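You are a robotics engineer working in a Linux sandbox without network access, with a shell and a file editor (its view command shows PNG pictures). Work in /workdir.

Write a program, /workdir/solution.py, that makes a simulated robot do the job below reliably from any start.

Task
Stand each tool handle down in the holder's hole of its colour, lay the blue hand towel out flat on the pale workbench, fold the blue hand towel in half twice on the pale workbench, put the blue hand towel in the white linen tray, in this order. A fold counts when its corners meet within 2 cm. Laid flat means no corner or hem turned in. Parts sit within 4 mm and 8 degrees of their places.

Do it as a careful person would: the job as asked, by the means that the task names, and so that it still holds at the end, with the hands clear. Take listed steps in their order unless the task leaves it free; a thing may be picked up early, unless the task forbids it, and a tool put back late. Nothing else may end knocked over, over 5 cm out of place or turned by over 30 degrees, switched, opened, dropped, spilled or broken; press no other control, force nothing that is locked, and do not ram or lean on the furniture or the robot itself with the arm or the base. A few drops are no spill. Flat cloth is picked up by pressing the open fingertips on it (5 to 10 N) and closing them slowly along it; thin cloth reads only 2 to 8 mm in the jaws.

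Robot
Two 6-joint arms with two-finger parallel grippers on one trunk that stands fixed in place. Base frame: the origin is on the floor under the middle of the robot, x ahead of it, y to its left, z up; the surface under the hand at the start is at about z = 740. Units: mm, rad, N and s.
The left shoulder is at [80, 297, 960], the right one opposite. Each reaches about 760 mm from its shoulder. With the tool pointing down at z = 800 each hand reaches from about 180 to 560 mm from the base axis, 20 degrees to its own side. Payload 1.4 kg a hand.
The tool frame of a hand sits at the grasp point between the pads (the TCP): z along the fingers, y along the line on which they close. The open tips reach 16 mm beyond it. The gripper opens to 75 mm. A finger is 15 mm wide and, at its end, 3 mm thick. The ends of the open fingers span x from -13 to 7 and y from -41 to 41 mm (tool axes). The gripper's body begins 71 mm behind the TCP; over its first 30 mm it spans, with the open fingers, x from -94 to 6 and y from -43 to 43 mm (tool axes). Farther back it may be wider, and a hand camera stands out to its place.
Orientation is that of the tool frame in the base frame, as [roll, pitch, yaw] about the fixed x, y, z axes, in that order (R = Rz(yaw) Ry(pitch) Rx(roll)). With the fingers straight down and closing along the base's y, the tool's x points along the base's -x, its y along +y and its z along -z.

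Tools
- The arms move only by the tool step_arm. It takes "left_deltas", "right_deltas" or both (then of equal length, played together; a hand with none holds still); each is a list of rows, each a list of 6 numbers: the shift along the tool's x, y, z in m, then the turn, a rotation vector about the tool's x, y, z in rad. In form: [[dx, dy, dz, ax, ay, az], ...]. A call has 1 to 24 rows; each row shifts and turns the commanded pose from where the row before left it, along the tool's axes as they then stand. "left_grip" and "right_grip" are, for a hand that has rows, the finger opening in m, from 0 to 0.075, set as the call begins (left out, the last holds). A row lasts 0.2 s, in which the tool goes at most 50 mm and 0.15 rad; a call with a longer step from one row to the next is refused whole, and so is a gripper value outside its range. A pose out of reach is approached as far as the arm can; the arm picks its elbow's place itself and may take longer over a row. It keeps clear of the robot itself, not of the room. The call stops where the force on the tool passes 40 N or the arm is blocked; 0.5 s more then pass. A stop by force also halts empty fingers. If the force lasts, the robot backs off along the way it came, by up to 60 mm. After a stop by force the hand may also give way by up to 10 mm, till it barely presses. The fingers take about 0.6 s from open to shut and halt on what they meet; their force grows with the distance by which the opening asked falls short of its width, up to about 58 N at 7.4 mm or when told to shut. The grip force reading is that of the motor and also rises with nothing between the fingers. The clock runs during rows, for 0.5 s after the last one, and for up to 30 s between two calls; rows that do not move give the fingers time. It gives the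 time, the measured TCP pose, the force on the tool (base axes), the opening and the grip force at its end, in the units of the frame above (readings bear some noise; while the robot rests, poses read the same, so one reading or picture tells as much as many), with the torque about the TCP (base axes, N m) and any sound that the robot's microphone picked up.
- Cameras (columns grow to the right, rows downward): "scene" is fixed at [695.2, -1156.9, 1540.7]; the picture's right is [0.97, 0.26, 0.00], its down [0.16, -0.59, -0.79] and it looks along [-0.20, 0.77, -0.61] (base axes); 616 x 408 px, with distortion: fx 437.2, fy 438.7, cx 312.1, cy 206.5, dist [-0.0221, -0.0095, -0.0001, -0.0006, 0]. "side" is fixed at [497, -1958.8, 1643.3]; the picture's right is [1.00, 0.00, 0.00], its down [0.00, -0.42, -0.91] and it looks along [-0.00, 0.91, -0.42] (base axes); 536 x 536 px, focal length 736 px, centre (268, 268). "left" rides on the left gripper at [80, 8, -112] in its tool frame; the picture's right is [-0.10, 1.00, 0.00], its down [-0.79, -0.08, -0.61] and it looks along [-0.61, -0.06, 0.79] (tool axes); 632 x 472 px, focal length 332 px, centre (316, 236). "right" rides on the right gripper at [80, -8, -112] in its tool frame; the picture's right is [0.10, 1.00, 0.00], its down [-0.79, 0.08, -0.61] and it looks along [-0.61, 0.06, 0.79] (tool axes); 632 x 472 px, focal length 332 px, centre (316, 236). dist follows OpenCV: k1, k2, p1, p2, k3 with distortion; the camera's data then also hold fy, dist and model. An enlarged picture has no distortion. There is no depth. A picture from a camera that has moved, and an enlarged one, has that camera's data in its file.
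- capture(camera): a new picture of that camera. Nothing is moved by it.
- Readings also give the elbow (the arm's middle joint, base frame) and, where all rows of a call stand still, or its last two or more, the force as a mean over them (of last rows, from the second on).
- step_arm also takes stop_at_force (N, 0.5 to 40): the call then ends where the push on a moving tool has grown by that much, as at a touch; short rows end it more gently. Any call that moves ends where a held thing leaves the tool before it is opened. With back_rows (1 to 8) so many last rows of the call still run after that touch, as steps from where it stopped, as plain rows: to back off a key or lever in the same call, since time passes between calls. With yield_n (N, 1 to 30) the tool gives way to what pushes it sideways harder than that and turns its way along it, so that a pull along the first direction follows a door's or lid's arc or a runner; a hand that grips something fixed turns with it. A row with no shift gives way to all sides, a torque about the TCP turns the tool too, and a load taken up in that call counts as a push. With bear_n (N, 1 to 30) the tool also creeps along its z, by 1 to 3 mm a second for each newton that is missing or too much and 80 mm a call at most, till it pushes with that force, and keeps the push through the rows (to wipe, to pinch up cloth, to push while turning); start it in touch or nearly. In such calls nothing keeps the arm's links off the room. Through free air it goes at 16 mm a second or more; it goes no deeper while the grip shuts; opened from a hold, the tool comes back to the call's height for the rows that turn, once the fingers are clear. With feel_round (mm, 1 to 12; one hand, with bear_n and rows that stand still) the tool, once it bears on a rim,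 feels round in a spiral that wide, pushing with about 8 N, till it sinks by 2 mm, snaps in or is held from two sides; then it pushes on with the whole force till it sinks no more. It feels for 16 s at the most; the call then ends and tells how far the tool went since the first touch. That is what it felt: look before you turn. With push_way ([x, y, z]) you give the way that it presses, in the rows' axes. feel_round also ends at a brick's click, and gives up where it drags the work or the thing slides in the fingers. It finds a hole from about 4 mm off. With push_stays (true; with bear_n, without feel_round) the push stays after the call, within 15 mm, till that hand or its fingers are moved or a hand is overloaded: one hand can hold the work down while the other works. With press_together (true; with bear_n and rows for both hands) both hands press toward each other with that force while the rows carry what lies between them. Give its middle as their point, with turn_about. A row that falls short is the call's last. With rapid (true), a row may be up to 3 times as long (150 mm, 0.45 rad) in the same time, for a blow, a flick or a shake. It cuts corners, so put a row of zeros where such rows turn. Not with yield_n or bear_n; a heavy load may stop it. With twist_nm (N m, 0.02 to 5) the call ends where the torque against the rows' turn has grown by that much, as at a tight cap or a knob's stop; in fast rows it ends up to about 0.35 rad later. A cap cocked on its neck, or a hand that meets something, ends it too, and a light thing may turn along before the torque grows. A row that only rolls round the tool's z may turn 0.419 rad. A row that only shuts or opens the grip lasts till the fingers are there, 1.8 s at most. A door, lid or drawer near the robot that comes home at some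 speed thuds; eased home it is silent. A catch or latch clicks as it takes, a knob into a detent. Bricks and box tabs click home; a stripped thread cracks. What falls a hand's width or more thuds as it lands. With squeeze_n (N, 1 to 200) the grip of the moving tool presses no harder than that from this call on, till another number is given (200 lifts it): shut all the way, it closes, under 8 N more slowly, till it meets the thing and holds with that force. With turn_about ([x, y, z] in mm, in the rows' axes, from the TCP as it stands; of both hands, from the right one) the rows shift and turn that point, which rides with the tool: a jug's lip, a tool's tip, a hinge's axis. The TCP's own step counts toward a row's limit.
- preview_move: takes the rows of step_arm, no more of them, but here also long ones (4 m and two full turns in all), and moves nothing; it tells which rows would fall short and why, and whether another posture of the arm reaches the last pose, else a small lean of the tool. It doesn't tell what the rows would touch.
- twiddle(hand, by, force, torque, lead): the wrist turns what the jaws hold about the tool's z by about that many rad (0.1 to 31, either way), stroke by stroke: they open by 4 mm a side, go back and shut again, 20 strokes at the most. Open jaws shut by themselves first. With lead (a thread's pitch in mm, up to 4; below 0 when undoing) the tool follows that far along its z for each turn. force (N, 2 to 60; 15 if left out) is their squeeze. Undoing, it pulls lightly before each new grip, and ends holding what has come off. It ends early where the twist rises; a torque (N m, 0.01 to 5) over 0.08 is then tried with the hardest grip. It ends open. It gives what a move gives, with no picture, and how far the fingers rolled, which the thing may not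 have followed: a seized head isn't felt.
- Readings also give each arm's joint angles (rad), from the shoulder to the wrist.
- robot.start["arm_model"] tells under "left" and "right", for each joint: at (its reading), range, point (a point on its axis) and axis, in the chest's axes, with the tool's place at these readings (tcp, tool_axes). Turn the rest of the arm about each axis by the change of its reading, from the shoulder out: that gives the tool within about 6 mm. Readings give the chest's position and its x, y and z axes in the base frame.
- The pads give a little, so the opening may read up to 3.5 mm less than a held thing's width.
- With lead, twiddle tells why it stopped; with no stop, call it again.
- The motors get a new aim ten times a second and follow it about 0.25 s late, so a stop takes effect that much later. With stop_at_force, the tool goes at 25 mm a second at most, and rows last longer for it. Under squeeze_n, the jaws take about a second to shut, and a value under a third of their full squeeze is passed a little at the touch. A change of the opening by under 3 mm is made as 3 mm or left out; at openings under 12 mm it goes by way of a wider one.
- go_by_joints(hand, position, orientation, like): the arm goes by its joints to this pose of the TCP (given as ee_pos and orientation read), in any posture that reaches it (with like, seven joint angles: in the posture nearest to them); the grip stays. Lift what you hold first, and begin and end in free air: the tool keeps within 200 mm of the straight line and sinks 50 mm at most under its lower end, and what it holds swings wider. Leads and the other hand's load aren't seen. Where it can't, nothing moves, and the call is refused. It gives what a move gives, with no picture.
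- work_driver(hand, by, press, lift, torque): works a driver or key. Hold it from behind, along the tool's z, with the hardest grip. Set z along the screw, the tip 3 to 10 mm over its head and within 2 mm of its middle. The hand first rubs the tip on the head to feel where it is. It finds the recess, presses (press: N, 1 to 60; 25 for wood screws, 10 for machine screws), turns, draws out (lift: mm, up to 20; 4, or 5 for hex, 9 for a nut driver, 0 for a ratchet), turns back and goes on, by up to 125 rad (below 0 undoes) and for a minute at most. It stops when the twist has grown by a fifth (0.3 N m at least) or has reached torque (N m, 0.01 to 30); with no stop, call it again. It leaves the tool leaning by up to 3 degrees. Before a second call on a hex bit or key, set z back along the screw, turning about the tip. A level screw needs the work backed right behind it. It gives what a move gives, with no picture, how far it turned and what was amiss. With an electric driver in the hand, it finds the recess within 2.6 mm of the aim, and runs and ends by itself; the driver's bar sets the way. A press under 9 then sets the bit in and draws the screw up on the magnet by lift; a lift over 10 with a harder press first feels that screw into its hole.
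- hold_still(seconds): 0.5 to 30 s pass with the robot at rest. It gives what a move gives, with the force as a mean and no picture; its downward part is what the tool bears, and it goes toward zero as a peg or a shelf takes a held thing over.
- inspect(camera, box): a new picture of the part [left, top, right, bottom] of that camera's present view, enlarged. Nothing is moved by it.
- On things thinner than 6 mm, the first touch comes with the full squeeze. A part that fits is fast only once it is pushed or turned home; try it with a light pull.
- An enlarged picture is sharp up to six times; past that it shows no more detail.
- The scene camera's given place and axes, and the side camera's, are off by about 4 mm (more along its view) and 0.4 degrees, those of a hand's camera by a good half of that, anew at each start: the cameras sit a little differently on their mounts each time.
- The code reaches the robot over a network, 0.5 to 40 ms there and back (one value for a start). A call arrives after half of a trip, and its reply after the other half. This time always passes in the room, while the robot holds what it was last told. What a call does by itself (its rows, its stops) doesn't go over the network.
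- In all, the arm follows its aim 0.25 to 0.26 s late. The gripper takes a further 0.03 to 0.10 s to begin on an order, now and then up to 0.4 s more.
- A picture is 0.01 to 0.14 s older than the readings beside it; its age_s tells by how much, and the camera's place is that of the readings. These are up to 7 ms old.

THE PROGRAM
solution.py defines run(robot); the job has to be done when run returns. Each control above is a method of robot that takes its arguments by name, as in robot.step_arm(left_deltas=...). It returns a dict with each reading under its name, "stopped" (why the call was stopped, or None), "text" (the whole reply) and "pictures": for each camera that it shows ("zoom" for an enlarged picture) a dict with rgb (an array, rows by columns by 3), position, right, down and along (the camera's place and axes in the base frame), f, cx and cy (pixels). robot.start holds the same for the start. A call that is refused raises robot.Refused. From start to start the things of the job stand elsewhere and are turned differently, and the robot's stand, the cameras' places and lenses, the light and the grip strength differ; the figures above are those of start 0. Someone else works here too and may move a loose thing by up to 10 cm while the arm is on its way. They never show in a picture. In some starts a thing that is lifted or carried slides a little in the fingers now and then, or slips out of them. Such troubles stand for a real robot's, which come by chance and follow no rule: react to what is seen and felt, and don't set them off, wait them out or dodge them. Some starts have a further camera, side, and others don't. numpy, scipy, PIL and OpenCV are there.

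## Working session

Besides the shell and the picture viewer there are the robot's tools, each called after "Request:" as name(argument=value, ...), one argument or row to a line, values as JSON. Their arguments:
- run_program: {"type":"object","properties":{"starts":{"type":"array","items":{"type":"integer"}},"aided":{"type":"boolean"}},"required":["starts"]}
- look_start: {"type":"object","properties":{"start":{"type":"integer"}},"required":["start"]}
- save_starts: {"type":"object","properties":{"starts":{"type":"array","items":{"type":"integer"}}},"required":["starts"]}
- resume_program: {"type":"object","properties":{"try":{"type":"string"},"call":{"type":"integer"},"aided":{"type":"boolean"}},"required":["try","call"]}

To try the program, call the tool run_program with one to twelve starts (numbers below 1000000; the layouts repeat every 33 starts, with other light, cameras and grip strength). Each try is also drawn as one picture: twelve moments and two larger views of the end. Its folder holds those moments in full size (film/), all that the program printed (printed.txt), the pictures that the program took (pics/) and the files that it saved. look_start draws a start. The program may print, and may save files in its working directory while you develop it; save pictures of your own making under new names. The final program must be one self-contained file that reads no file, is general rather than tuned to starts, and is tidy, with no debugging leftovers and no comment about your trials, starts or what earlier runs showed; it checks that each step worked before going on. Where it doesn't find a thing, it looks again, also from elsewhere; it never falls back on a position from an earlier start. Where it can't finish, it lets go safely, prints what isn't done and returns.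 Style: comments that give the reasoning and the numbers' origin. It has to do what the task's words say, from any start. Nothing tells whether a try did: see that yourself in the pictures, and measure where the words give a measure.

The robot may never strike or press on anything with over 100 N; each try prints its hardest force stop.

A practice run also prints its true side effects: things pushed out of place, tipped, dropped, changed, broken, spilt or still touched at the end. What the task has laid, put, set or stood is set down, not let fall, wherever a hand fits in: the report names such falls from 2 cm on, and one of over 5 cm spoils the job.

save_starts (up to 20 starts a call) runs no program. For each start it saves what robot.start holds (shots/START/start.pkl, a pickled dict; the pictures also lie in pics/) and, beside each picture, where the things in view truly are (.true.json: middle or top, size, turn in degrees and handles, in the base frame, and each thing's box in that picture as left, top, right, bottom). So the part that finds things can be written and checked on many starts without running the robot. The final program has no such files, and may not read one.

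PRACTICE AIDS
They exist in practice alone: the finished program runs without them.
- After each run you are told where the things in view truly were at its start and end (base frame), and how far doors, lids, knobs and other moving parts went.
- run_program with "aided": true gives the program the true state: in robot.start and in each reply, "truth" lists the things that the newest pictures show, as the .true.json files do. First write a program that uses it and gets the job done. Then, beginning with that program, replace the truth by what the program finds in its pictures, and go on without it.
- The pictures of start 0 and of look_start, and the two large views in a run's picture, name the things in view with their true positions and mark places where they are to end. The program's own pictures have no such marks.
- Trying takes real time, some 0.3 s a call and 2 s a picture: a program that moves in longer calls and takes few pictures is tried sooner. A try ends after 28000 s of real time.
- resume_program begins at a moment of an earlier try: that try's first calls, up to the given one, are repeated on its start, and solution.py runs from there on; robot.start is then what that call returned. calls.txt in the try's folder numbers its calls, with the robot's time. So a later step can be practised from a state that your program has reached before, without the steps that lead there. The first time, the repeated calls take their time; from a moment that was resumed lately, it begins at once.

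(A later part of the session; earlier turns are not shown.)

View /tmp/m.png

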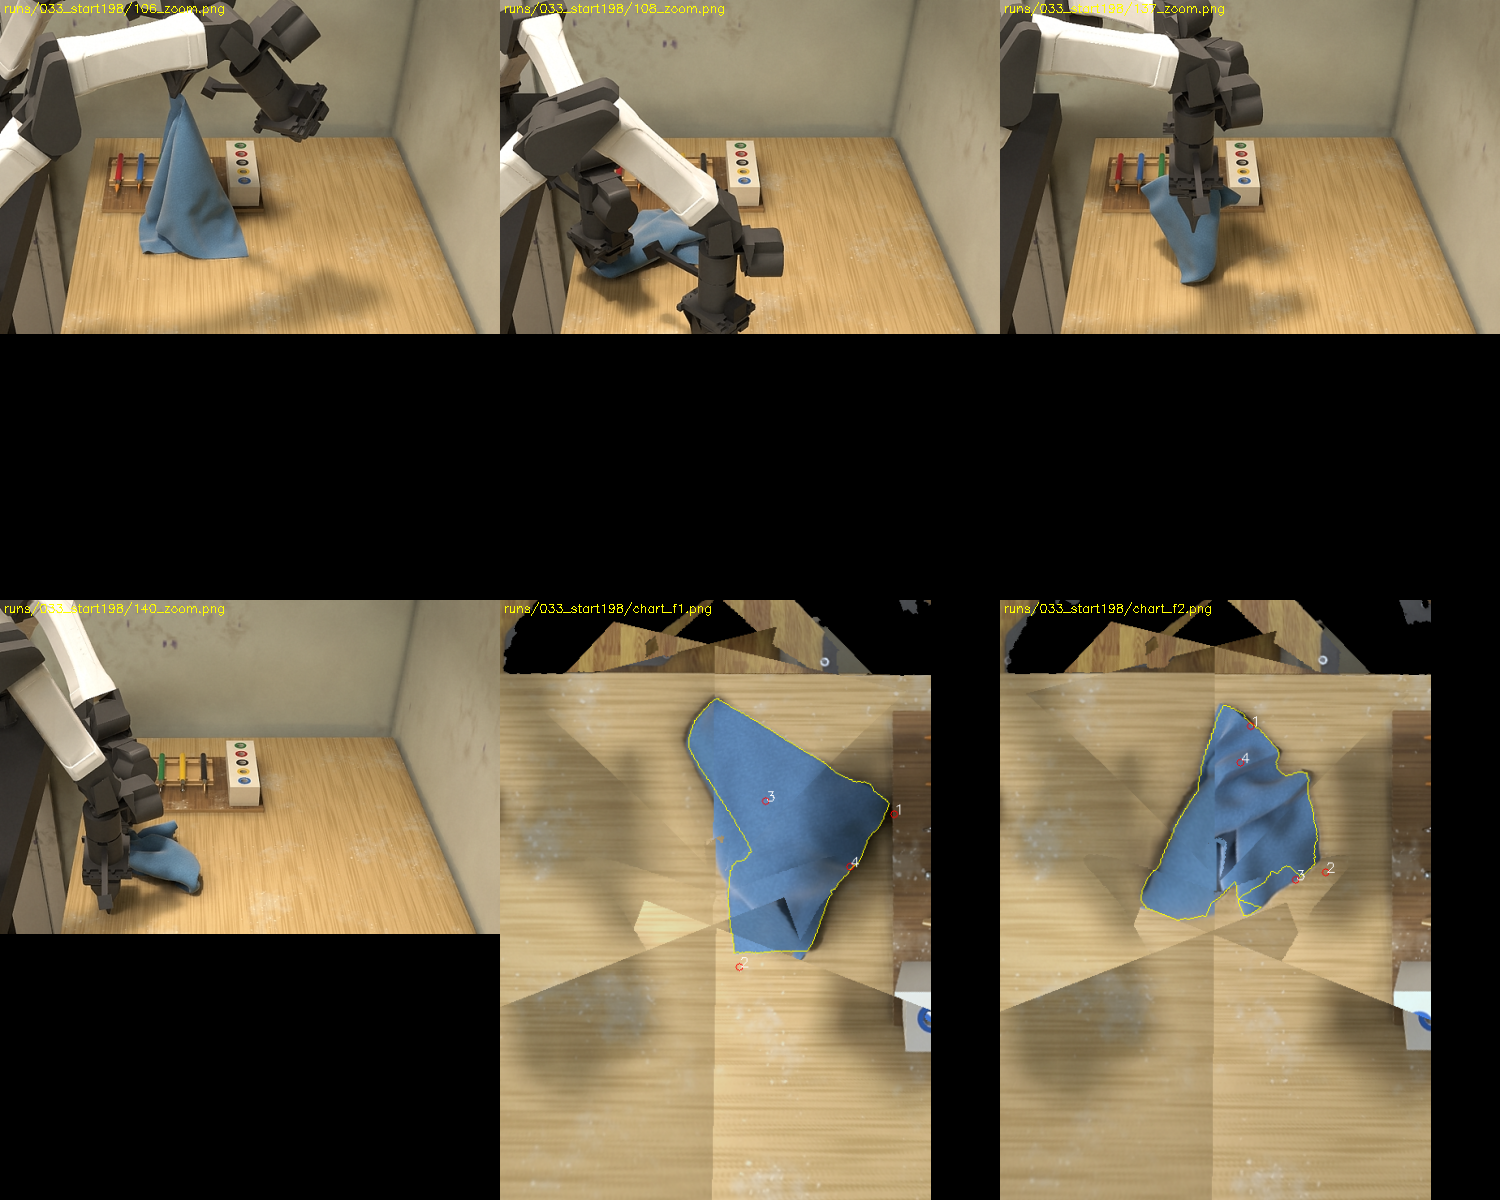

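```bash
cd /workdir && ls && ls src exp && wc -l src/*.py && cat src/00_head.py src/10_arm.py
```

```text
__pycache__
build.sh
exp
m2.sh
mont.py
pics
runs
shots
solution.py
src
start0
v.sh
w.sh
exp:
ba.py
ba2.py
ba3.py
ba4.py
ba5.py
base.py
cal1.py
cal2.py
chain.py
dev.py
fk.py
fr.py
lib.py
t1.py
t10.py
t11.py
t12.py
t13.py
t14.py
t15.py
t16.py
t17.py
t17r.py
t18.py
t19.py
t2.py
t3.py
t4.py
t5.py
t6.py
t7.py
t8.py
t9.py
tips.py

src:
00_head.py
10_arm.py
20_view.py
30_rig.py
40_calib.py
45_room.py
50_tool_sight.py
55_tools.py
60_towel_sight.py
65_towel.py
   86 src/00_head.py
  156 src/10_arm.py
   92 src/20_view.py
  115 src/30_rig.py
  145 src/40_calib.py
   44 src/45_room.py
  119 src/50_tool_sight.py
  286 src/55_tools.py
  124 src/60_towel_sight.py
  153 src/65_towel.py
 1320 total
"""Stand five clay tools in their holder, then spread, fold twice and put away a hand towel.

Units are mm, rad and N in the robot's base frame.  A pose is a pair (point, rotation matrix).
"""
import itertools

import cv2
import numpy as np
from scipy import ndimage, optimize

HANDS = ("left", "right")
BENCH = 740.0       # height of the bench top; the calibration pins the frame to it
TIP = 16.0          # the fingertips reach this far beyond the TCP
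UP = np.array([0.0, 0.0, 1.0])


class Failed(Exception):
    """A step could not be done."""


class OutOfReach(Failed):
    """No posture of the arm gives the pose."""


# ---------------------------------------------------------------- geometry

def vec(*parts):
    return np.hstack(parts).astype(float)


def norm(v):
    return float(np.linalg.norm(v))


def unit(v):
    return np.asarray(v, float) / max(norm(v), 1e-9)


def turn(rotvec):
    return cv2.Rodrigues(np.asarray(rotvec, float))[0]


def rotvec(rotation):
    axis = 0.5 * vec(rotation[2, 1] - rotation[1, 2], rotation[0, 2] - rotation[2, 0], rotation[1, 0] - rotation[0, 1])
    sine, cosine = norm(axis), 0.5 * (np.trace(rotation) - 1)
    if sine < 1e-4 and cosine < 0:
        return cv2.Rodrigues(np.ascontiguousarray(rotation))[0].ravel()
    return unit(axis) * np.arctan2(sine, cosine)


def heading(v):
    """Direction of a vector in plan, in degrees from the base's x axis."""
    return float(np.degrees(np.arctan2(v[1], v[0])))


def toward(degrees):
    return vec(np.cos(np.radians(degrees)), np.sin(np.radians(degrees)))


def wrap(degrees):
    return (degrees + 180.0) % 360.0 - 180.0


def cross(a, b):
    return a[..., 0] * b[..., 1] - a[..., 1] * b[..., 0]


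def fit_line(points):
    """A point on the line, its direction from first to last, and the points' scatter about it."""
    middle = points.mean(axis=0)
    spread, axes = np.linalg.svd(points - middle, full_matrices=False)[1:]
    return middle, axes[0] * np.sign(axes[0] @ (points[-1] - points[0])), spread[1] / np.sqrt(len(points))


def facing(yaw, lean=0.0):
    """Fingers down, the hand's camera looking toward `yaw`, the fingers leaning that way by `lean` (degrees)."""
    return turn([0, 0, np.radians(yaw)]) @ turn([0, -np.radians(lean), 0]) @ np.diag([-1.0, 1.0, -1.0])


def between(a, b, share):
    return a[0] + share * (b[0] - a[0]), a[1] @ turn(share * rotvec(a[1].T @ b[1]))


def raised(pose, height):
    return pose[0] + height * UP, pose[1]


# ---------------------------------------------------------------- the arms

class Arm:
    """Kinematics of one arm: as its motors read (nominal), and as it truly stands."""

    JOINTS = [0, 1, 3, 4, 5, 6]     # the third of the seven listed joints is a dummy
    # Measured on this arm: how far each motor trails its command (friction), how far the link trails
    # the motor (gear play), and how far it bends per N m of its own weight.
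    FRICTION = np.array([5.0, 12.0, 12.0, 7.0, 6.0, 6.0]) * 1e-3
    PLAY = np.radians([0.15, 0.06, 0.02, 0.08, 0.06, 0.10])
    FLEX = np.radians([0.0, 0.04, 0.10, 0.50, 0.85, 0.50])
    MASSES = np.array([1.2, 1.0, 0.45, 0.4, 0.7])       # kg, upper arm to gripper
    # Spread of the errors that differ at each start: joint zeros, the base's shift and tilt,
    # the camera's shift and turn on its mount.
    SPREAD = vec(np.radians([0.3, 0.4, 0.4, 3.0, 3.0, 3.0]), [12.0] * 3, np.radians([0.4, 0.6]),
                 [2.5] * 3, np.radians([0.25] * 3))

    def __init__(self, hand, start):
        model = start["arm_model"][hand]
        self.hand = hand
        self.side = 1.0 if hand == "left" else -1.0
        self.zero = np.array(model["at"])[self.JOINTS]
        self.limits = np.array(model["range"])[self.JOINTS]
        self.axes = np.array([unit(model["axis"][j]) for j in self.JOINTS])
        self.points = np.array(model["point"])[self.JOINTS] + start["chest position"]
        self.home = vec(model["tcp"]) + start["chest position"], turn(rotvec(np.array(model["tool_axes"]).T))
        self.errors = np.zeros(len(self.SPREAD))
        self.read(start)
        self.command = self.q.copy()        # the joint angles that the motors are told, as far as known
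        self.picture = picture = start["pictures"][hand]
        point, rotation = self.chain(self.q)[:2]
        self.mount = rotation.T @ (picture["position"] - point), turn(rotvec(rotation.T @ camera_axes(picture)))

    def chain(self, q):
        """TCP point and rotation, and each joint's point and axis, for these angles."""
        rotation, shift = np.eye(3), np.zeros(3)
        points, axes = np.empty((6, 3)), np.empty((6, 3))
        for j in range(6):
            points[j], axes[j] = rotation @ self.points[j] + shift, rotation @ self.axes[j]
            rotation = rotation @ turn(self.axes[j] * (q[j] - self.zero[j]))
            shift = points[j] - rotation @ self.points[j]
        return rotation @ self.home[0] + shift, rotation @ self.home[1], points, axes

    def bend(self, q):
        tcp, _, points, axes = self.chain(q)
        centres = np.array([(points[1] + points[2]) / 2, (points[2] + points[3]) / 2, (points[3] + points[4]) / 2,
                            points[5], 0.6 * points[5] + 0.4 * tcp])
        torque = np.zeros(6)
        for j in range(1, 6):
            lever = self.MASSES[j - 1:] @ (centres[j - 1:] - points[j])
            torque[j] = 9.81e-3 * (lever[0] * axes[j, 1] - lever[1] * axes[j, 0])
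        return self.FLEX * torque

    def links(self):
        """Link angles as they stand now, but for the unknown joint zeros."""
        return self.q + self.bend(self.q) - self.PLAY * np.clip((self.command - self.q) / self.FRICTION, -1, 1)

    def true_pose(self, links, errors=None):
        errors = self.errors if errors is None else errors
        point, rotation = self.chain(links + errors[:6])[:2]
        tilt = turn(vec(errors[9:11], 0))
        return tilt @ (point - self.points[0]) + self.points[0] + errors[6:9], tilt @ rotation

    def true_mount(self, errors=None):
        errors = self.errors if errors is None else errors
        return self.mount[0] + errors[11:14], turn(errors[14:17]) @ self.mount[1]

    def camera_pose(self, pose, errors=None):
        offset, axes = self.true_mount(errors)
        return pose[0] + pose[1] @ offset, pose[1] @ axes

    @property
    def pose(self):
        return self.true_pose(self.links())

    def invert(self, pose, q):
        """Newton's method on the nominal chain, from the posture q."""
        q = q.copy()
        for _ in range(25):
            point, rotation, points, axes = self.chain(q)
            miss = vec(pose[0] - point, 200 * rotvec(pose[1] @ rotation.T))
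            if norm(miss) < 0.02:
                return q
            jacobian = np.vstack([np.cross(axes, point - points).T, 200 * axes.T])
            step = np.linalg.solve(jacobian.T @ jacobian + 4 * np.eye(6), jacobian.T @ miss)
            q += step * min(1.0, 0.5 / np.abs(step).max())
        raise OutOfReach(f"the {self.hand} hand can't reach {np.round(pose[0])}")

    def solve(self, pose, seed=None, margin=0.03):
        """Motor angles that truly put the TCP at the pose."""
        tilt = turn(vec(self.errors[9:11], 0))
        nominal = tilt.T @ (pose[0] - self.points[0] - self.errors[6:9]) + self.points[0], tilt.T @ pose[1]
        q = self.invert(nominal, self.q if seed is None else seed) - self.errors[:6]
        q[5] = np.radians(wrap(np.degrees(q[5])))
        q -= self.bend(q)
        # The elbow is straight at 0.24 rad; near there the hand can no longer be steered.
        if q[2] < 0.45 or np.any(q < self.limits[:, 0] + margin) or np.any(q > self.limits[:, 1] - margin):
            raise OutOfReach(f"the {self.hand} hand can't reach {np.round(pose[0])}")
        return q

    def reaches(self, *poses):
        q = vec(0.4, 0.4, 1.6, 1.0, 1.57, 0.2)      # a middling posture
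        try:
            for pose in poses:
                q = self.solve(pose, q, margin=0.07)
        except OutOfReach:
            return False
        return True

    def eased(self, pose):
        """The pose, turned toward the arm's easiest attitude by as little as it takes to reach it."""
        easy = pose[0], facing(heading(pose[0] - self.points[0]), 35)
        return next(filter(self.reaches, (between(pose, easy, share) for share in np.linspace(0, 1, 11))), pose)

    def tilted(self, pose):
        """The pose, its fingers swung away from the shoulder by as little as it takes to reach it."""
        axis = vec(toward(heading(pose[0] - self.points[0]) - 90), 0)
        swung = ((pose[0], turn(np.radians(degrees) * axis) @ pose[1]) for degrees in range(0, 71, 5))
        return next(filter(self.reaches, swung), pose)

    def read(self, reply):
        """Take up a reply's readings.  The pose is given more finely than the angles, so they come from it."""
        roll, pitch, yaw = reply[f"{self.hand}_orientation"]
        pose = vec(reply[f"{self.hand}_ee_pos"]), turn([0, 0, yaw]) @ turn([0, pitch, 0]) @ turn([roll, 0, 0])
        self.q = np.array(reply[f"{self.hand}_joint angles"])[self.JOINTS]
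        try:
            self.q = self.invert(pose, self.q)
        except OutOfReach:
            pass
        self.opening = reply[f"{self.hand}_opening"]
        self.force = vec(reply.get(f"{self.hand}_mean force", reply[f"{self.hand}_force"]))

    def commands(self, poses):
        """Motor commands along the poses, each joint led by its friction and play the way that it moves."""
        known = {-1: self.q}
        for k, pose in enumerate(poses):
            try:
                known[k] = self.solve(pose, known[max(known)])
            except OutOfReach:      # a stretch that is out of reach is bridged in the joints
                if k == len(poses) - 1:
                    raise
        angles = np.array([np.interp(range(len(poses)), list(known), joint) for joint in zip(*known.values())]).T
        q, lead, out = self.q, self.command - self.q, []
        for ahead in angles:
            moves = np.abs(ahead - q) > self.PLAY + 0.0008
            lead = np.where(moves, (self.FRICTION + self.PLAY) * np.sign(ahead - q), lead)
            q = np.where(moves, ahead, q)
            out.append(q + lead)
        return out

    def row(self, a, b):
        """The row of step_arm that takes the command from the angles a to b."""
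        (p, r), (p2, r2) = self.chain(a)[:2], self.chain(b)[:2]
        return vec(r.T @ (p2 - p) / 1000, rotvec(r.T @ r2))
```

```bash
cd /workdir && cat src/20_view.py src/30_rig.py src/45_room.py
```

```text
# ---------------------------------------------------------------- pictures

def camera_axes(picture):
    return np.array([picture["right"], picture["down"], picture["along"]]).T


class View:
    """A picture without distortion, and the true pose of its camera."""

    def __init__(self, picture, pose, hidden=None, gains=1.0):
        self.rgb = np.clip(picture["rgb"][..., :3] * gains, 0, 255).astype(np.uint8)
        self.f = picture["f"]
        self.centre = vec(picture["cx"], picture["cy"]) - 0.5      # pixel centres lie at whole numbers here
        self.position, self.axes = pose
        self.hidden = np.zeros(self.rgb.shape[:2], bool) if hidden is None else hidden

    def project(self, points):
        local = (np.asarray(points, float) - self.position) @ self.axes
        return self.f * local[..., :2] / np.maximum(local[..., 2:], 1e-3) + self.centre

    def rays(self, pixels):
        flat = (np.asarray(pixels, float) - self.centre) / self.f
        return np.concatenate([flat, np.ones(flat.shape[:-1] + (1,))], -1) @ self.axes.T

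    def at_height(self, pixels, z):
        rays = self.rays(pixels)
        return self.position + rays * (z - self.position[2]) / np.minimum(rays[..., 2:], -1e-3)

    def plan(self, grid, z=BENCH, image=None):
        """The picture as if it lay in the level plane z, on the grid; and which cells it shows."""
        to_camera = self.axes.T @ np.column_stack([[0, grid.step, 0], [grid.step, 0, 0], vec(grid.low, z) - self.position])
        mapping = np.array([[self.f, 0, self.centre[0]], [0, self.f, self.centre[1]], [0, 0, 1]]) @ to_camera
        size = grid.shape[::-1]
        plan = cv2.warpPerspective(self.rgb if image is None else image, mapping, size,
                                   flags=cv2.INTER_LINEAR | cv2.WARP_INVERSE_MAP, borderMode=cv2.BORDER_REPLICATE)
        shown = np.pad(~self.hidden[2:-2, 2:-2], 2).astype(np.uint8)
        seen = cv2.warpPerspective(shown, mapping, size, flags=cv2.INTER_NEAREST | cv2.WARP_INVERSE_MAP) > 0
        depth = to_camera[2, 0] * np.arange(size[0]) + to_camera[2, 1] * np.arange(size[1])[:, None] + to_camera[2, 2]
        return plan, seen & (depth > 1)

    def plan_mask(self, grid, z, mask):
        plan, seen = self.plan(grid, z, mask.astype(np.uint8) * 255)
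        return (plan > 127) & seen


class Grid:
    """Cells on a level plane; rows run along x, columns along y."""

    def __init__(self, low, high, step):
        self.low, self.step = vec(low)[:2], step
        self.shape = tuple(int(n) for n in np.ceil((vec(high)[:2] - self.low) / step))

    def place(self, pixels):
        """From (column, row) to (x, y)."""
        return self.low + self.step * np.asarray(pixels, float)[..., ::-1]

    def pixel(self, places):
        return ((np.asarray(places, float)[..., :2] - self.low) / self.step)[..., ::-1]

    def sample(self, image, places):
        cells = np.clip(np.rint(self.pixel(places)[..., ::-1]).astype(int), 0, np.array(self.shape) - 1)
        return image[cells[..., 0], cells[..., 1]]

    def places(self):
        return self.low + self.step * np.moveaxis(np.indices(self.shape), 0, -1)


def disc(radius):
    return cv2.getStructuringElement(cv2.MORPH_ELLIPSE, (2 * int(radius) + 1,) * 2)


def grown(mask, radius):
    return cv2.dilate(mask.astype(np.uint8), disc(radius)) > 0


def shrunk(mask, radius):
    return cv2.erode(mask.astype(np.uint8), disc(radius)) > 0


def patches(mask, least=1):
    """The connected parts of a mask with at least so many cells, largest first."""
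    count, labels, stats, _ = cv2.connectedComponentsWithStats(mask.astype(np.uint8))
    order = sorted(range(1, count), key=lambda k: -stats[k, cv2.CC_STAT_AREA])
    return [labels == k for k in order if stats[k, cv2.CC_STAT_AREA] >= least]


def outline(mask):
    """The longest outer contour, as (column, row)."""
    contours = cv2.findContours(mask.astype(np.uint8), cv2.RETR_EXTERNAL, cv2.CHAIN_APPROX_NONE)[0]
    return max(contours, key=len)[:, 0].astype(float)


# ---------------------------------------------------------------- moving and looking

class Rig:
    """The robot, driven in true coordinates."""

    ROW = 0.2       # seconds

    def __init__(self, robot):
        self.robot = robot
        self.arms = {hand: Arm(hand, robot.start) for hand in HANDS}
        self.gripper = {hand: None for hand in HANDS}       # the pixels that the open gripper covers
        self.gains = {hand: 1.0 for hand in HANDS}          # these take out each camera's colour cast

    def call(self, name, **arguments):
        try:
            reply = getattr(self.robot, name)(**arguments)
        except self.robot.Refused as refusal:
            raise Failed(f"{name} was refused: {refusal}") from refusal
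        if "clock" in reply:
            for arm in self.arms.values():
                arm.read(reply)
        return reply

    def pose(self, hand):
        return self.arms[hand].pose

    def follow(self, paths, grips=None, pressing=False, **options):
        """Play equally long lists of poses, a row each.  Returns why the robot stopped short, or None."""
        tracks = {hand: [self.arms[hand].command] + self.arms[hand].commands(path) for hand, path in paths.items()}
        steps, scale = [], 3 if options.get("rapid") else 1
        for k in range(1, len(next(iter(tracks.values())))):
            rows = [self.arms[hand].row(track[k - 1], track[k]) for hand, track in tracks.items()]
            parts = int(np.ceil(max([1] + [max(norm(row[:3]) / 0.047, norm(row[3:]) / 0.14) / scale for row in rows])))
            steps += [{hand: track[k - 1] + (track[k] - track[k - 1]) * (i + 1) / parts for hand, track in tracks.items()}
                      for i in range(parts)]
        options.update({f"{hand}_grip": width / 1000 for hand, width in (grips or {}).items()})
        size = int(np.ceil(len(steps) / np.ceil(len(steps) / 24)))
        for first in range(0, len(steps), size):
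            for hand in paths:
                arm = self.arms[hand]
                angles = [arm.command] + [step[hand] for step in steps[first:first + size]]
                options[f"{hand}_deltas"] = [arm.row(a, b).tolist() for a, b in itertools.pairwise(angles)]
                arm.command = angles[-1]
            reply = self.call("step_arm", **options)
            trouble = reply["stopped"] or ("out of reach" if "out of reach" in reply["text"] else None)
            if trouble or not pressing:
                for hand in paths:
                    self.resync(hand)
            if trouble:
                return trouble
        return None

    def resync(self, hand):
        """In free air a motor rests within its friction of the command, so any more is error in the record."""
        arm = self.arms[hand]
        arm.command = arm.q + np.clip(arm.command - arm.q, -1.25 * arm.FRICTION, 1.25 * arm.FRICTION)

    def move(self, targets, speed=190.0, spin=0.55, **options):
        """Go straight through each hand's poses, all hands in step; speed in mm/s, spin in rad/s."""
        targets = {hand: [self.pose(hand)] + (way if isinstance(way, list) else [way]) for hand, way in targets.items()}
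        paths = {hand: [] for hand in targets}
        for k in range(1, max(map(len, targets.values()))):
            legs = {hand: (way[min(k - 1, len(way) - 1)], way[min(k, len(way) - 1)]) for hand, way in targets.items()}
            seconds = max(max(norm(b[0] - a[0]) / speed, norm(rotvec(a[1].T @ b[1])) / spin) for a, b in legs.values())
            count = max(1, int(np.ceil(seconds / self.ROW)))
            for hand, (a, b) in legs.items():
                paths[hand] += [between(a, b, (i + 1) / count) for i in range(count)]
        return self.follow(paths, **options)

    def allows(self, *poses):
        """Whether the robot would take the hands through these poses (dicts by hand) without meeting itself."""
        rows = {}
        for hand in poses[0]:
            arm = self.arms[hand]
            if not arm.reaches(*[pose[hand] for pose in poses]):
                return False
            angles = [arm.command]
            try:
                for pose in poses:
                    angles.append(arm.solve(pose[hand], angles[-1]))
            except OutOfReach:
                return False
            rows[f"{hand}_deltas"] = [arm.row(a, b).tolist() for a, b in itertools.pairwise(angles)]
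        return "fall short" not in self.call("preview_move", **rows)["text"]

    def settle(self, targets, within=1.5):
        """Take out what friction left over; returns the largest distance that remains."""
        for attempt in range(5):
            misses = {hand: norm(self.pose(hand)[0] - pose[0]) for hand, pose in targets.items()}
            astray = {hand: [targets[hand]] for hand, miss in misses.items() if miss > within}
            if not astray or attempt == 4:
                return max(misses.values())
            self.follow(astray)

    def still(self, hands, rows, grips=None, **options):
        """Rows that leave the command where it is."""
        options.update({f"{hand}_deltas": [[0.0] * 6] * rows for hand in hands})
        options.update({f"{hand}_grip": width / 1000 for hand, width in (grips or {}).items()})
        return self.call("step_arm", **options)

    def look(self, hand):
        arm = self.arms[hand]
        picture = self.call("capture", camera=hand)["pictures"][hand]
        return View(picture, arm.camera_pose(arm.pose), self.gripper[hand], self.gains[hand])

    def look_closely(self, hand, point, reach):
        """An enlarged picture of what lies within `reach` of a point in the hand camera's present view."""
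        arm = self.arms[hand]
        view = View(arm.picture, arm.camera_pose(arm.pose))
        size = vec(view.rgb.shape[1::-1])
        half = reach * view.f / norm(point - view.position) * size / size[1]
        middle = np.clip(view.project(point), half, size - half)
        picture = self.call("inspect", camera=hand, box=[int(v) for v in vec(middle - half, middle + half)])["pictures"]["zoom"]
        return View(picture, arm.camera_pose(arm.pose), gains=self.gains[hand])


# ---------------------------------------------------------------- keeping clear of things

class Box:
    """A thing standing on the bench: its middle, the heading of its length, its size and the height of its top."""

    def __init__(self, middle, yaw, length, width, top):
        self.middle, self.yaw, self.half, self.top = vec(middle)[:2], yaw, vec(length, width) / 2, top
        self.axes = np.array([toward(yaw), toward(yaw + 90)])

    def distance(self, points):
        """In plan; negative inside."""
        return (np.abs((np.asarray(points)[..., :2] - self.middle) @ self.axes.T) - self.half).max(axis=-1)

    def corners(self):
        return self.middle + (self.half * [[1, 1], [-1, 1], [-1, -1], [1, -1]]) @ self.axes


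BEAM = Box((0, 0), 90, 900, 300, 885)       # the robot's own shoulder beam


def hand_points(pose, opening):
    """Points on the skin of a gripper.  A finger is a wedge, upright on the camera's side and slanting on the other."""
    finger = opening / 2
    # Slices across the tool's z: z, x from, x to, half the width.
    slices = np.array([(TIP, -10, 6, finger + 3), (-10, -35, 6, finger + 12), (-45, -94, 6, max(finger + 25, 43)),
                       (-100, -94, 6, 45), (-170, -80, -10, 35)])
    points = [vec(x0 + (x1 - x0) * u, half * v, z)
              for a, b in itertools.pairwise(slices) for z, x0, x1, half in np.linspace(a, b, 4)
              for u in np.linspace(0, 1, 5) for v in (-1, 0, 1)]
    camera = [vec(103 + dx, y, -130 + dz) for dx, dz in ((16, 0), (-16, 0), (0, 16), (0, -16)) for y in (-20, 20)]
    return pose[0] + np.array(points + camera) @ pose[1].T


def clear_of(boxes, pose, opening, margin=2.0):
    points = hand_points(pose, opening)
    return not any(np.any((box.distance(points) < margin) & (points[:, 2] < box.top + margin)) for box in boxes)


def apart(poses, opening):
    """The gap between the two grippers."""
    left, right = (hand_points(poses[hand], opening) for hand in HANDS)
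    return np.linalg.norm(left[:, None] - right, axis=2).min()
```

```bash
cd /workdir && cat src/60_towel_sight.py src/65_towel.py
```

```text
# ---------------------------------------------------------------- seeing the towel

CLOTH = BENCH + 2.0     # top of one layer of the towel
TABLE = Grid((120, -760), (860, 480), 1.0)
# Sizes measured in pictures.
TOWEL = vec(475, 296)
TRAY, TRAY_RIM, TRAY_FLOOR = vec(320, 225), BENCH + 30, BENCH + 4


def bluish(rgb):
    """The towel has 1.6 times as much blue as red, wood 0.6 and white or grey things at most 1.1.
    Its blurred border is taken up to where it is half wood."""
    red, green, blue = channels(rgb)
    return grown((blue > 1.25 * red) & (blue > 1.04 * green), 2) & (blue > 0.95 * red)


def blackish(rgb):
    """The robot's own dark grey."""
    return (rgb.max(axis=2) < 75) & (np.ptp(rgb, axis=2) < 12)


def silhouette(views, colour, grid, z):
    """Which cells of the level plane z have that colour, and which are seen at all.  What stands up covers too
    much in a slanting view, never too little: so one view of something else there decides."""
    inside, outside = np.zeros(grid.shape, bool), np.zeros(grid.shape, bool)
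    places = grid.places().astype(np.float32)
    for view in views:
        mask = colour(view.rgb)
        seen = view.plan_mask(grid, z, ~grown(shrunk(blackish(view.rgb) & ~mask, 2), 4))
        seen &= np.linalg.norm(places - view.position[:2].astype(np.float32), axis=2) < 1.9 * (view.position[2] - z)
        mask = view.plan_mask(grid, z, mask)
        inside |= seen & mask
        outside |= seen & ~mask
    return inside & ~outside, inside | outside


def bench_edge(views, limit):
    """The x of the bench's near edge: there the floor's yellow gives way to paler wood, all along y up to `limit`."""
    grid = Grid((BEAM.half[1], limit - 550), (400, limit), 1.5)
    rises = []
    for view in views:
        plan, seen = view.plan(grid)
        seen &= woody(plan)
        tint = np.log((plan[..., 2] + 8.0) / (plan[..., 0] + 8.0))
        rises.append(np.where(seen[4:] & seen[:-4], np.clip(tint[4:] - tint[:-4], -0.15, 0.15), 0).sum(axis=1))
    return grid.low[0] + grid.step * (np.argmax(ndimage.gaussian_filter1d(sum(rises), 1.5)) + 2)


def find_tray(views):
    """The large white rectangle on the bench, or None."""
    grid = Grid((120, -860), (860, 480), 2.0)
    white = silhouette(views, whitish, grid, TRAY_RIM)[0]
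    for patch in patches(grown(shrunk(shrunk(grown(white, 3), 3), 8), 8), 0.3 * TRAY.prod() / grid.step ** 2):
        middle, size, degrees = cv2.minAreaRect(grid.place(outline(patch)).astype(np.float32))
        if np.abs(sorted(size) - TRAY[::-1]).max() < 25:
            return Box(middle, wrap(2 * (degrees + (90 if size[1] > size[0] else 0))) / 2, *TRAY, TRAY_RIM)
    return None


def rim(mask, grid):
    """The outline of a mask as points 1 mm apart, anticlockwise."""
    points = ndimage.gaussian_filter1d(grid.place(outline(mask)), 1.5 / grid.step, axis=0, mode="wrap")
    if cv2.contourArea(points.astype(np.float32), oriented=True) < 0:
        points = points[::-1]
    points = np.vstack([points, points[:1]])
    along = np.r_[0, np.cumsum(np.linalg.norm(np.diff(points, axis=0), axis=1))]
    return np.column_stack([np.interp(np.arange(along[-1]), along, points[:, k]) for k in range(2)])


class Corner:
    """A place where the outline juts out."""

    def __init__(self, points, index):
        self.index = index
        self.point = points[index]
        around = np.roll(points, -index, axis=0)
        (a, self.ahead, rough_a), (b, self.behind, rough_b) = fit_line(around[5:36]), fit_line(around[:-36:-1][4:])
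        self.angle = np.degrees(np.arctan2(cross(self.ahead, self.behind), self.ahead @ self.behind)) % 360
        self.inward = toward(heading(self.ahead) + self.angle / 2)
        # The towel's own corner is square and sharp, with straight hems; a fold's is blunt or round.
        apex = a + self.ahead * cross(b - a, self.behind) / max(cross(self.ahead, self.behind), 0.1)
        self.flaw = abs(self.angle - 90) / 20 + max(norm(apex - self.point) - 2, 0) / 3 + (rough_a + rough_b) / 2
        if self.flaw < 1:
            self.point = apex


def corners_of(points):
    """The corners along an outline."""
    ahead, behind = np.roll(points, -22, axis=0) - points, np.roll(points, 22, axis=0) - points
    angle = np.degrees(np.arctan2(cross(ahead, behind), (ahead * behind).sum(axis=1))) % 360
    sharpest = (angle == ndimage.minimum_filter1d(angle, 51, mode="wrap")) & (angle < 140)
    return [Corner(points, index) for index in np.flatnonzero(sharpest)]


class Towel:
    """The towel as it lies, from views of it."""

    def __init__(self, views, grid=TABLE, z=CLOTH):
        blue, seen = silhouette(views, bluish, grid, z)
        # Gaps between the views count as towel where it lies all round them.
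        found = patches(blue | (~seen & shrunk(grown(blue, 12 / grid.step), 12 / grid.step)), 2000 / grid.step ** 2)
        if not found:
            raise Failed("the towel is not in sight")
        self.grid, self.mask = grid, ndimage.binary_fill_holes(found[0])
        self.area = self.mask.sum() * grid.step ** 2
        self.rim = rim(self.mask, grid)
        self.middle = grid.places()[self.mask].mean(axis=0)
        self.corners = corners_of(self.rim)

    def covers(self, places):
        return self.grid.sample(self.mask, places)

    def rectangle(self):
        """The rectangle that most of the outline follows, and how far the outline strays from it at worst."""
        middle, size, degrees = cv2.minAreaRect(self.rim.astype(np.float32))
        box = Box(middle, wrap(2 * (degrees + (90 if size[1] > size[0] else 0))) / 2, max(size), min(size), CLOTH)

        def strays(x):
            return Box(x[:2], *x[2:], CLOTH).distance(self.rim)

        x = optimize.least_squares(strays, vec(box.middle, box.yaw, 2 * box.half), loss="cauchy", f_scale=3).x
        return Box(x[:2], *x[2:], CLOTH), np.abs(strays(x)).max()


# ---------------------------------------------------------------- handling the towel

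# Where the left hand goes to look at the towel: x, offset from the middle of the free strip, z, yaw, lean.
# The right hand goes to the mirrored places.
TOWEL_LOOKOUTS = [(320, 190, 965, -80, -10), (290, 140, 990, -8, 0), (480, 140, 1000, -15, 27)]
SPAN = 36.0             # the fingers gather this much cloth into a pleat; a smaller one slips out
INSET = 10.0            # from a hem to the middle of the fingers, whose ends are 15 mm wide


def on_cloth(place, yaw, lean):
    """The pose whose fingertips touch flat cloth at that place."""
    rotation = facing(yaw, lean)
    return vec(place, CLOTH + 7 * abs(np.sin(np.radians(lean)))) - TIP * rotation[:, 2], rotation


def lifted(poses, height):
    return {hand: raised(pose, height) for hand, pose in poses.items()}


class Cloth:
    """What the hands can do with cloth on the free strip of bench between the tool board and the tray."""

    def __init__(self, rig, views, things):
        self.rig, self.arms = rig, rig.arms
        self.things = things                        # what the hands have to keep clear of, the holder first
        self.limit = things[0].middle[1] - 105      # the board reaches this far from the holder's middle
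        self.edge = bench_edge(views, self.limit - 20)
        self.tray = find_tray(views)
        self.y = self.limit - 50 - TOWEL[1] / 2     # the middle of the strip

    def go(self, *poses, **options):
        """Move the hands through poses, each a dict by hand; being stopped on the way fails the step."""
        trouble = self.rig.move({hand: [pose[hand] for pose in poses] for hand in poses[0]}, **options)
        if trouble:
            raise Failed(trouble)

    def abreast(self, x, z, lean, width, yaw=0.0):
        """Both hands side by side over the strip, turned in by `yaw`."""
        return {hand: (vec(x, self.y + arm.side * width / 2, z), facing(-arm.side * yaw, lean))
                for hand, arm in self.arms.items()}

    def clear(self, poses, opening=SPAN):
        """Whether the hands reach these poses and touch neither each other nor anything on the bench."""
        boxes = self.things + [BEAM] + ([self.tray] if self.tray else [])
        return (all(self.arms[hand].reaches(pose) and clear_of(boxes, pose, opening, 6) for hand, pose in poses.items())
                and (len(poses) == 1 or apart(poses, opening) > 25))

    def survey(self):
        self.views = []
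        for x, aside, z, yaw, lean in TOWEL_LOOKOUTS:
            poses = self.abreast(x, z, lean, 2 * aside, -yaw)
            self.go({hand: self.arms[hand].eased(pose) for hand, pose in poses.items()}, grips=dict.fromkeys(HANDS, 75))
            self.views += [self.rig.look(hand) for hand in HANDS]
        return Towel(self.views)

    def touching(self, hand, place, yaw):
        """A pose for a pinch at that place, as upright as reach and room allow; or None."""
        poses = ({hand: on_cloth(place, yaw, lean)} for lean in (0, 10, -10, 20, -18, 30, -26, 40))
        return next((pose[hand] for pose in poses if self.clear(pose) and self.clear(lifted(pose, 50))), None)

    def pinch(self, poses, span=SPAN, force=7):
        """Press the open fingertips on the cloth, close them by steps and lift.  Returns the hands that hold it."""
        self.go(lifted(poses, 50), grips=dict.fromkeys(poses, span))
        self.go(lifted(poses, 12), speed=90)
        self.rig.settle(lifted(poses, 12), 2.0)
        self.go(lifted(poses, 2), speed=50)
        self.rig.still(poses, 5, bear_n=force)
        for share in (0.67, 0.35, 0):
            self.rig.still(poses, 3, grips=dict.fromkeys(poses, share * span), bear_n=force)
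        # The pressing has left the command some 20 mm too deep, so the first lift is straight up.
        for _ in range(2):
            if not self.rig.move(lifted(poses, 50), speed=90):
                break
        return [hand for hand in poses if self.arms[hand].opening > 1.4]

    def release(self, hands, span=SPAN):
        self.rig.still(hands, 3, grips=dict.fromkeys(hands, span))
        self.go({hand: raised(self.rig.pose(hand), 60) for hand in hands}, speed=90)

    def stretch(self, held, width):
        """Move the hands apart till they trail their command: the hem between them is taut.  `held` gives their
        poses for a width.  Returns the width."""
        for width in np.arange(width, TOWEL[1], 12):
            self.go(held(width), speed=60)
            reached = norm(self.rig.pose("left")[0] - self.rig.pose("right")[0])
            if reached < width - 11:
                break
        return reached

    def shake_out(self):
        """With a corner of a short side in each hand: let the towel hang, swing it out and lay it down."""
        width = TOWEL[1] - 2 * SPAN - 20
        # Higher up the fingers have to point ahead; the less they do, the straighter the towel hangs.
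        self.go(self.abreast(330, 950, 15, width, 15), self.abreast(420, 1235, 65, width, 15), speed=170)
        width = self.stretch(lambda width: self.abreast(420, 1235, 65, width, 15), width + 12)

        def at(x, z, lean, yaw=15):
            return self.abreast(x, z, lean, width, yaw)

        far = max(x for x in range(450, int(self.edge + 420), 5) if self.clear(at(x + 12, 1205, 75)))
        self.go(at(far - 320, 1200, 65), speed=150)
        self.rig.still(HANDS, 6)
        # The hanging towel is a pendulum with a period of a second.  The hands go ahead for half of that, and
        # down when it has swung out; so its hem lands far out and no longer moving ahead, which would tuck it in.
        swing = [at(far - 220, 1205, 75), at(far - 95, 1208, 75), at(far, 1205, 75),
                 at(far, 1125, 75), at(far, 1020, 59), at(far - 30, 970, 49)]
        trouble = self.rig.follow({hand: [poses[hand] for poses in swing] for hand in HANDS}, rapid=True)
        if trouble:
            raise Failed(trouble)
        # Dragging straightens it.  Leaning back at the end holds the near hem off the bench.
        near = self.edge + 50
        self.go(at(near + 110, 850, -15, 0), speed=150)
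        self.go(at(near + 4, 780, -35, 0), at(near, 759, -25, 0), speed=80)
        # The pinch is undone as it was made, on the bench: the outer fingers smooth the corners out.
        self.rig.still(HANDS, 3, bear_n=4)
        rows = {f"{hand}_deltas": [[0, arm.side * SPAN / 12000, 0, 0, 0, 0]] * 2 for hand, arm in self.arms.items()}
        for opening in (0.4 * SPAN, 0.7 * SPAN, SPAN):
            self.rig.call("step_arm", **rows, left_grip=opening / 1000, right_grip=opening / 1000, bear_n=4)
        for arm in self.arms.values():
            arm.command = arm.q.copy()
        self.go({hand: raised(self.rig.pose(hand), 60) for hand in HANDS}, speed=90)

    def carried(self, poses, middle, yaw, z):
        """The hands' poses moved as one: to that middle and height, and the left toward `yaw` from the right."""
        left, right = (poses[hand][0] for hand in HANDS)
        spin = turn([0, 0, np.radians(yaw - heading(left - right))])
        return {hand: self.arms[hand].tilted((vec(middle + (spin @ (point - (left + right) / 2))[:2], z), spin @ rotation))
                for hand, (point, rotation) in poses.items()}

    def plan_fold(self, ends, half, landings):
        """A fold about the line between two points on opposite hems: taken up there, the two halves hang side by
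        side, and are laid down together.  `landings` lists where the middle of the folded towel may come, and the
        heading toward its open side.  Returns the poses for the pinch, the hang and the laying."""
        for (middle, trailing), order, flips, lean in itertools.product(
                landings, (1, -1), itertools.product((0, 180), repeat=2), (0, 12, 24)):
            left, right = ends[::order]
            yaw = heading(left - right)
            if abs(wrap(yaw - 90)) > 75:
                continue
            pinch = {hand: on_cloth(place, inward + flip, -lean / 2 if flip else lean)
                     for hand, place, inward, flip in zip(HANDS, (left, right), (yaw + 180, yaw), flips)}
            if not self.clear(pinch):
                continue
            way, top = toward(trailing), BENCH + half + 45
            path = [self.carried(pinch, (left + right) / 2, yaw, top)] + [
                self.carried(pinch, middle + along * way, trailing + 90, z)
                for along, z in ((half / 2, top), (half / 2, top - 25), (half / 2 - 45, top - 60), (25 - half / 2, BENCH + 50),
                                 (8 - half / 2, BENCH + 24))]
            if all(map(self.clear, path)) and self.rig.allows(lifted(pinch, 50), pinch, *path):
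                return pinch, path
        raise Failed("the hands can't get at the towel to fold it")
```

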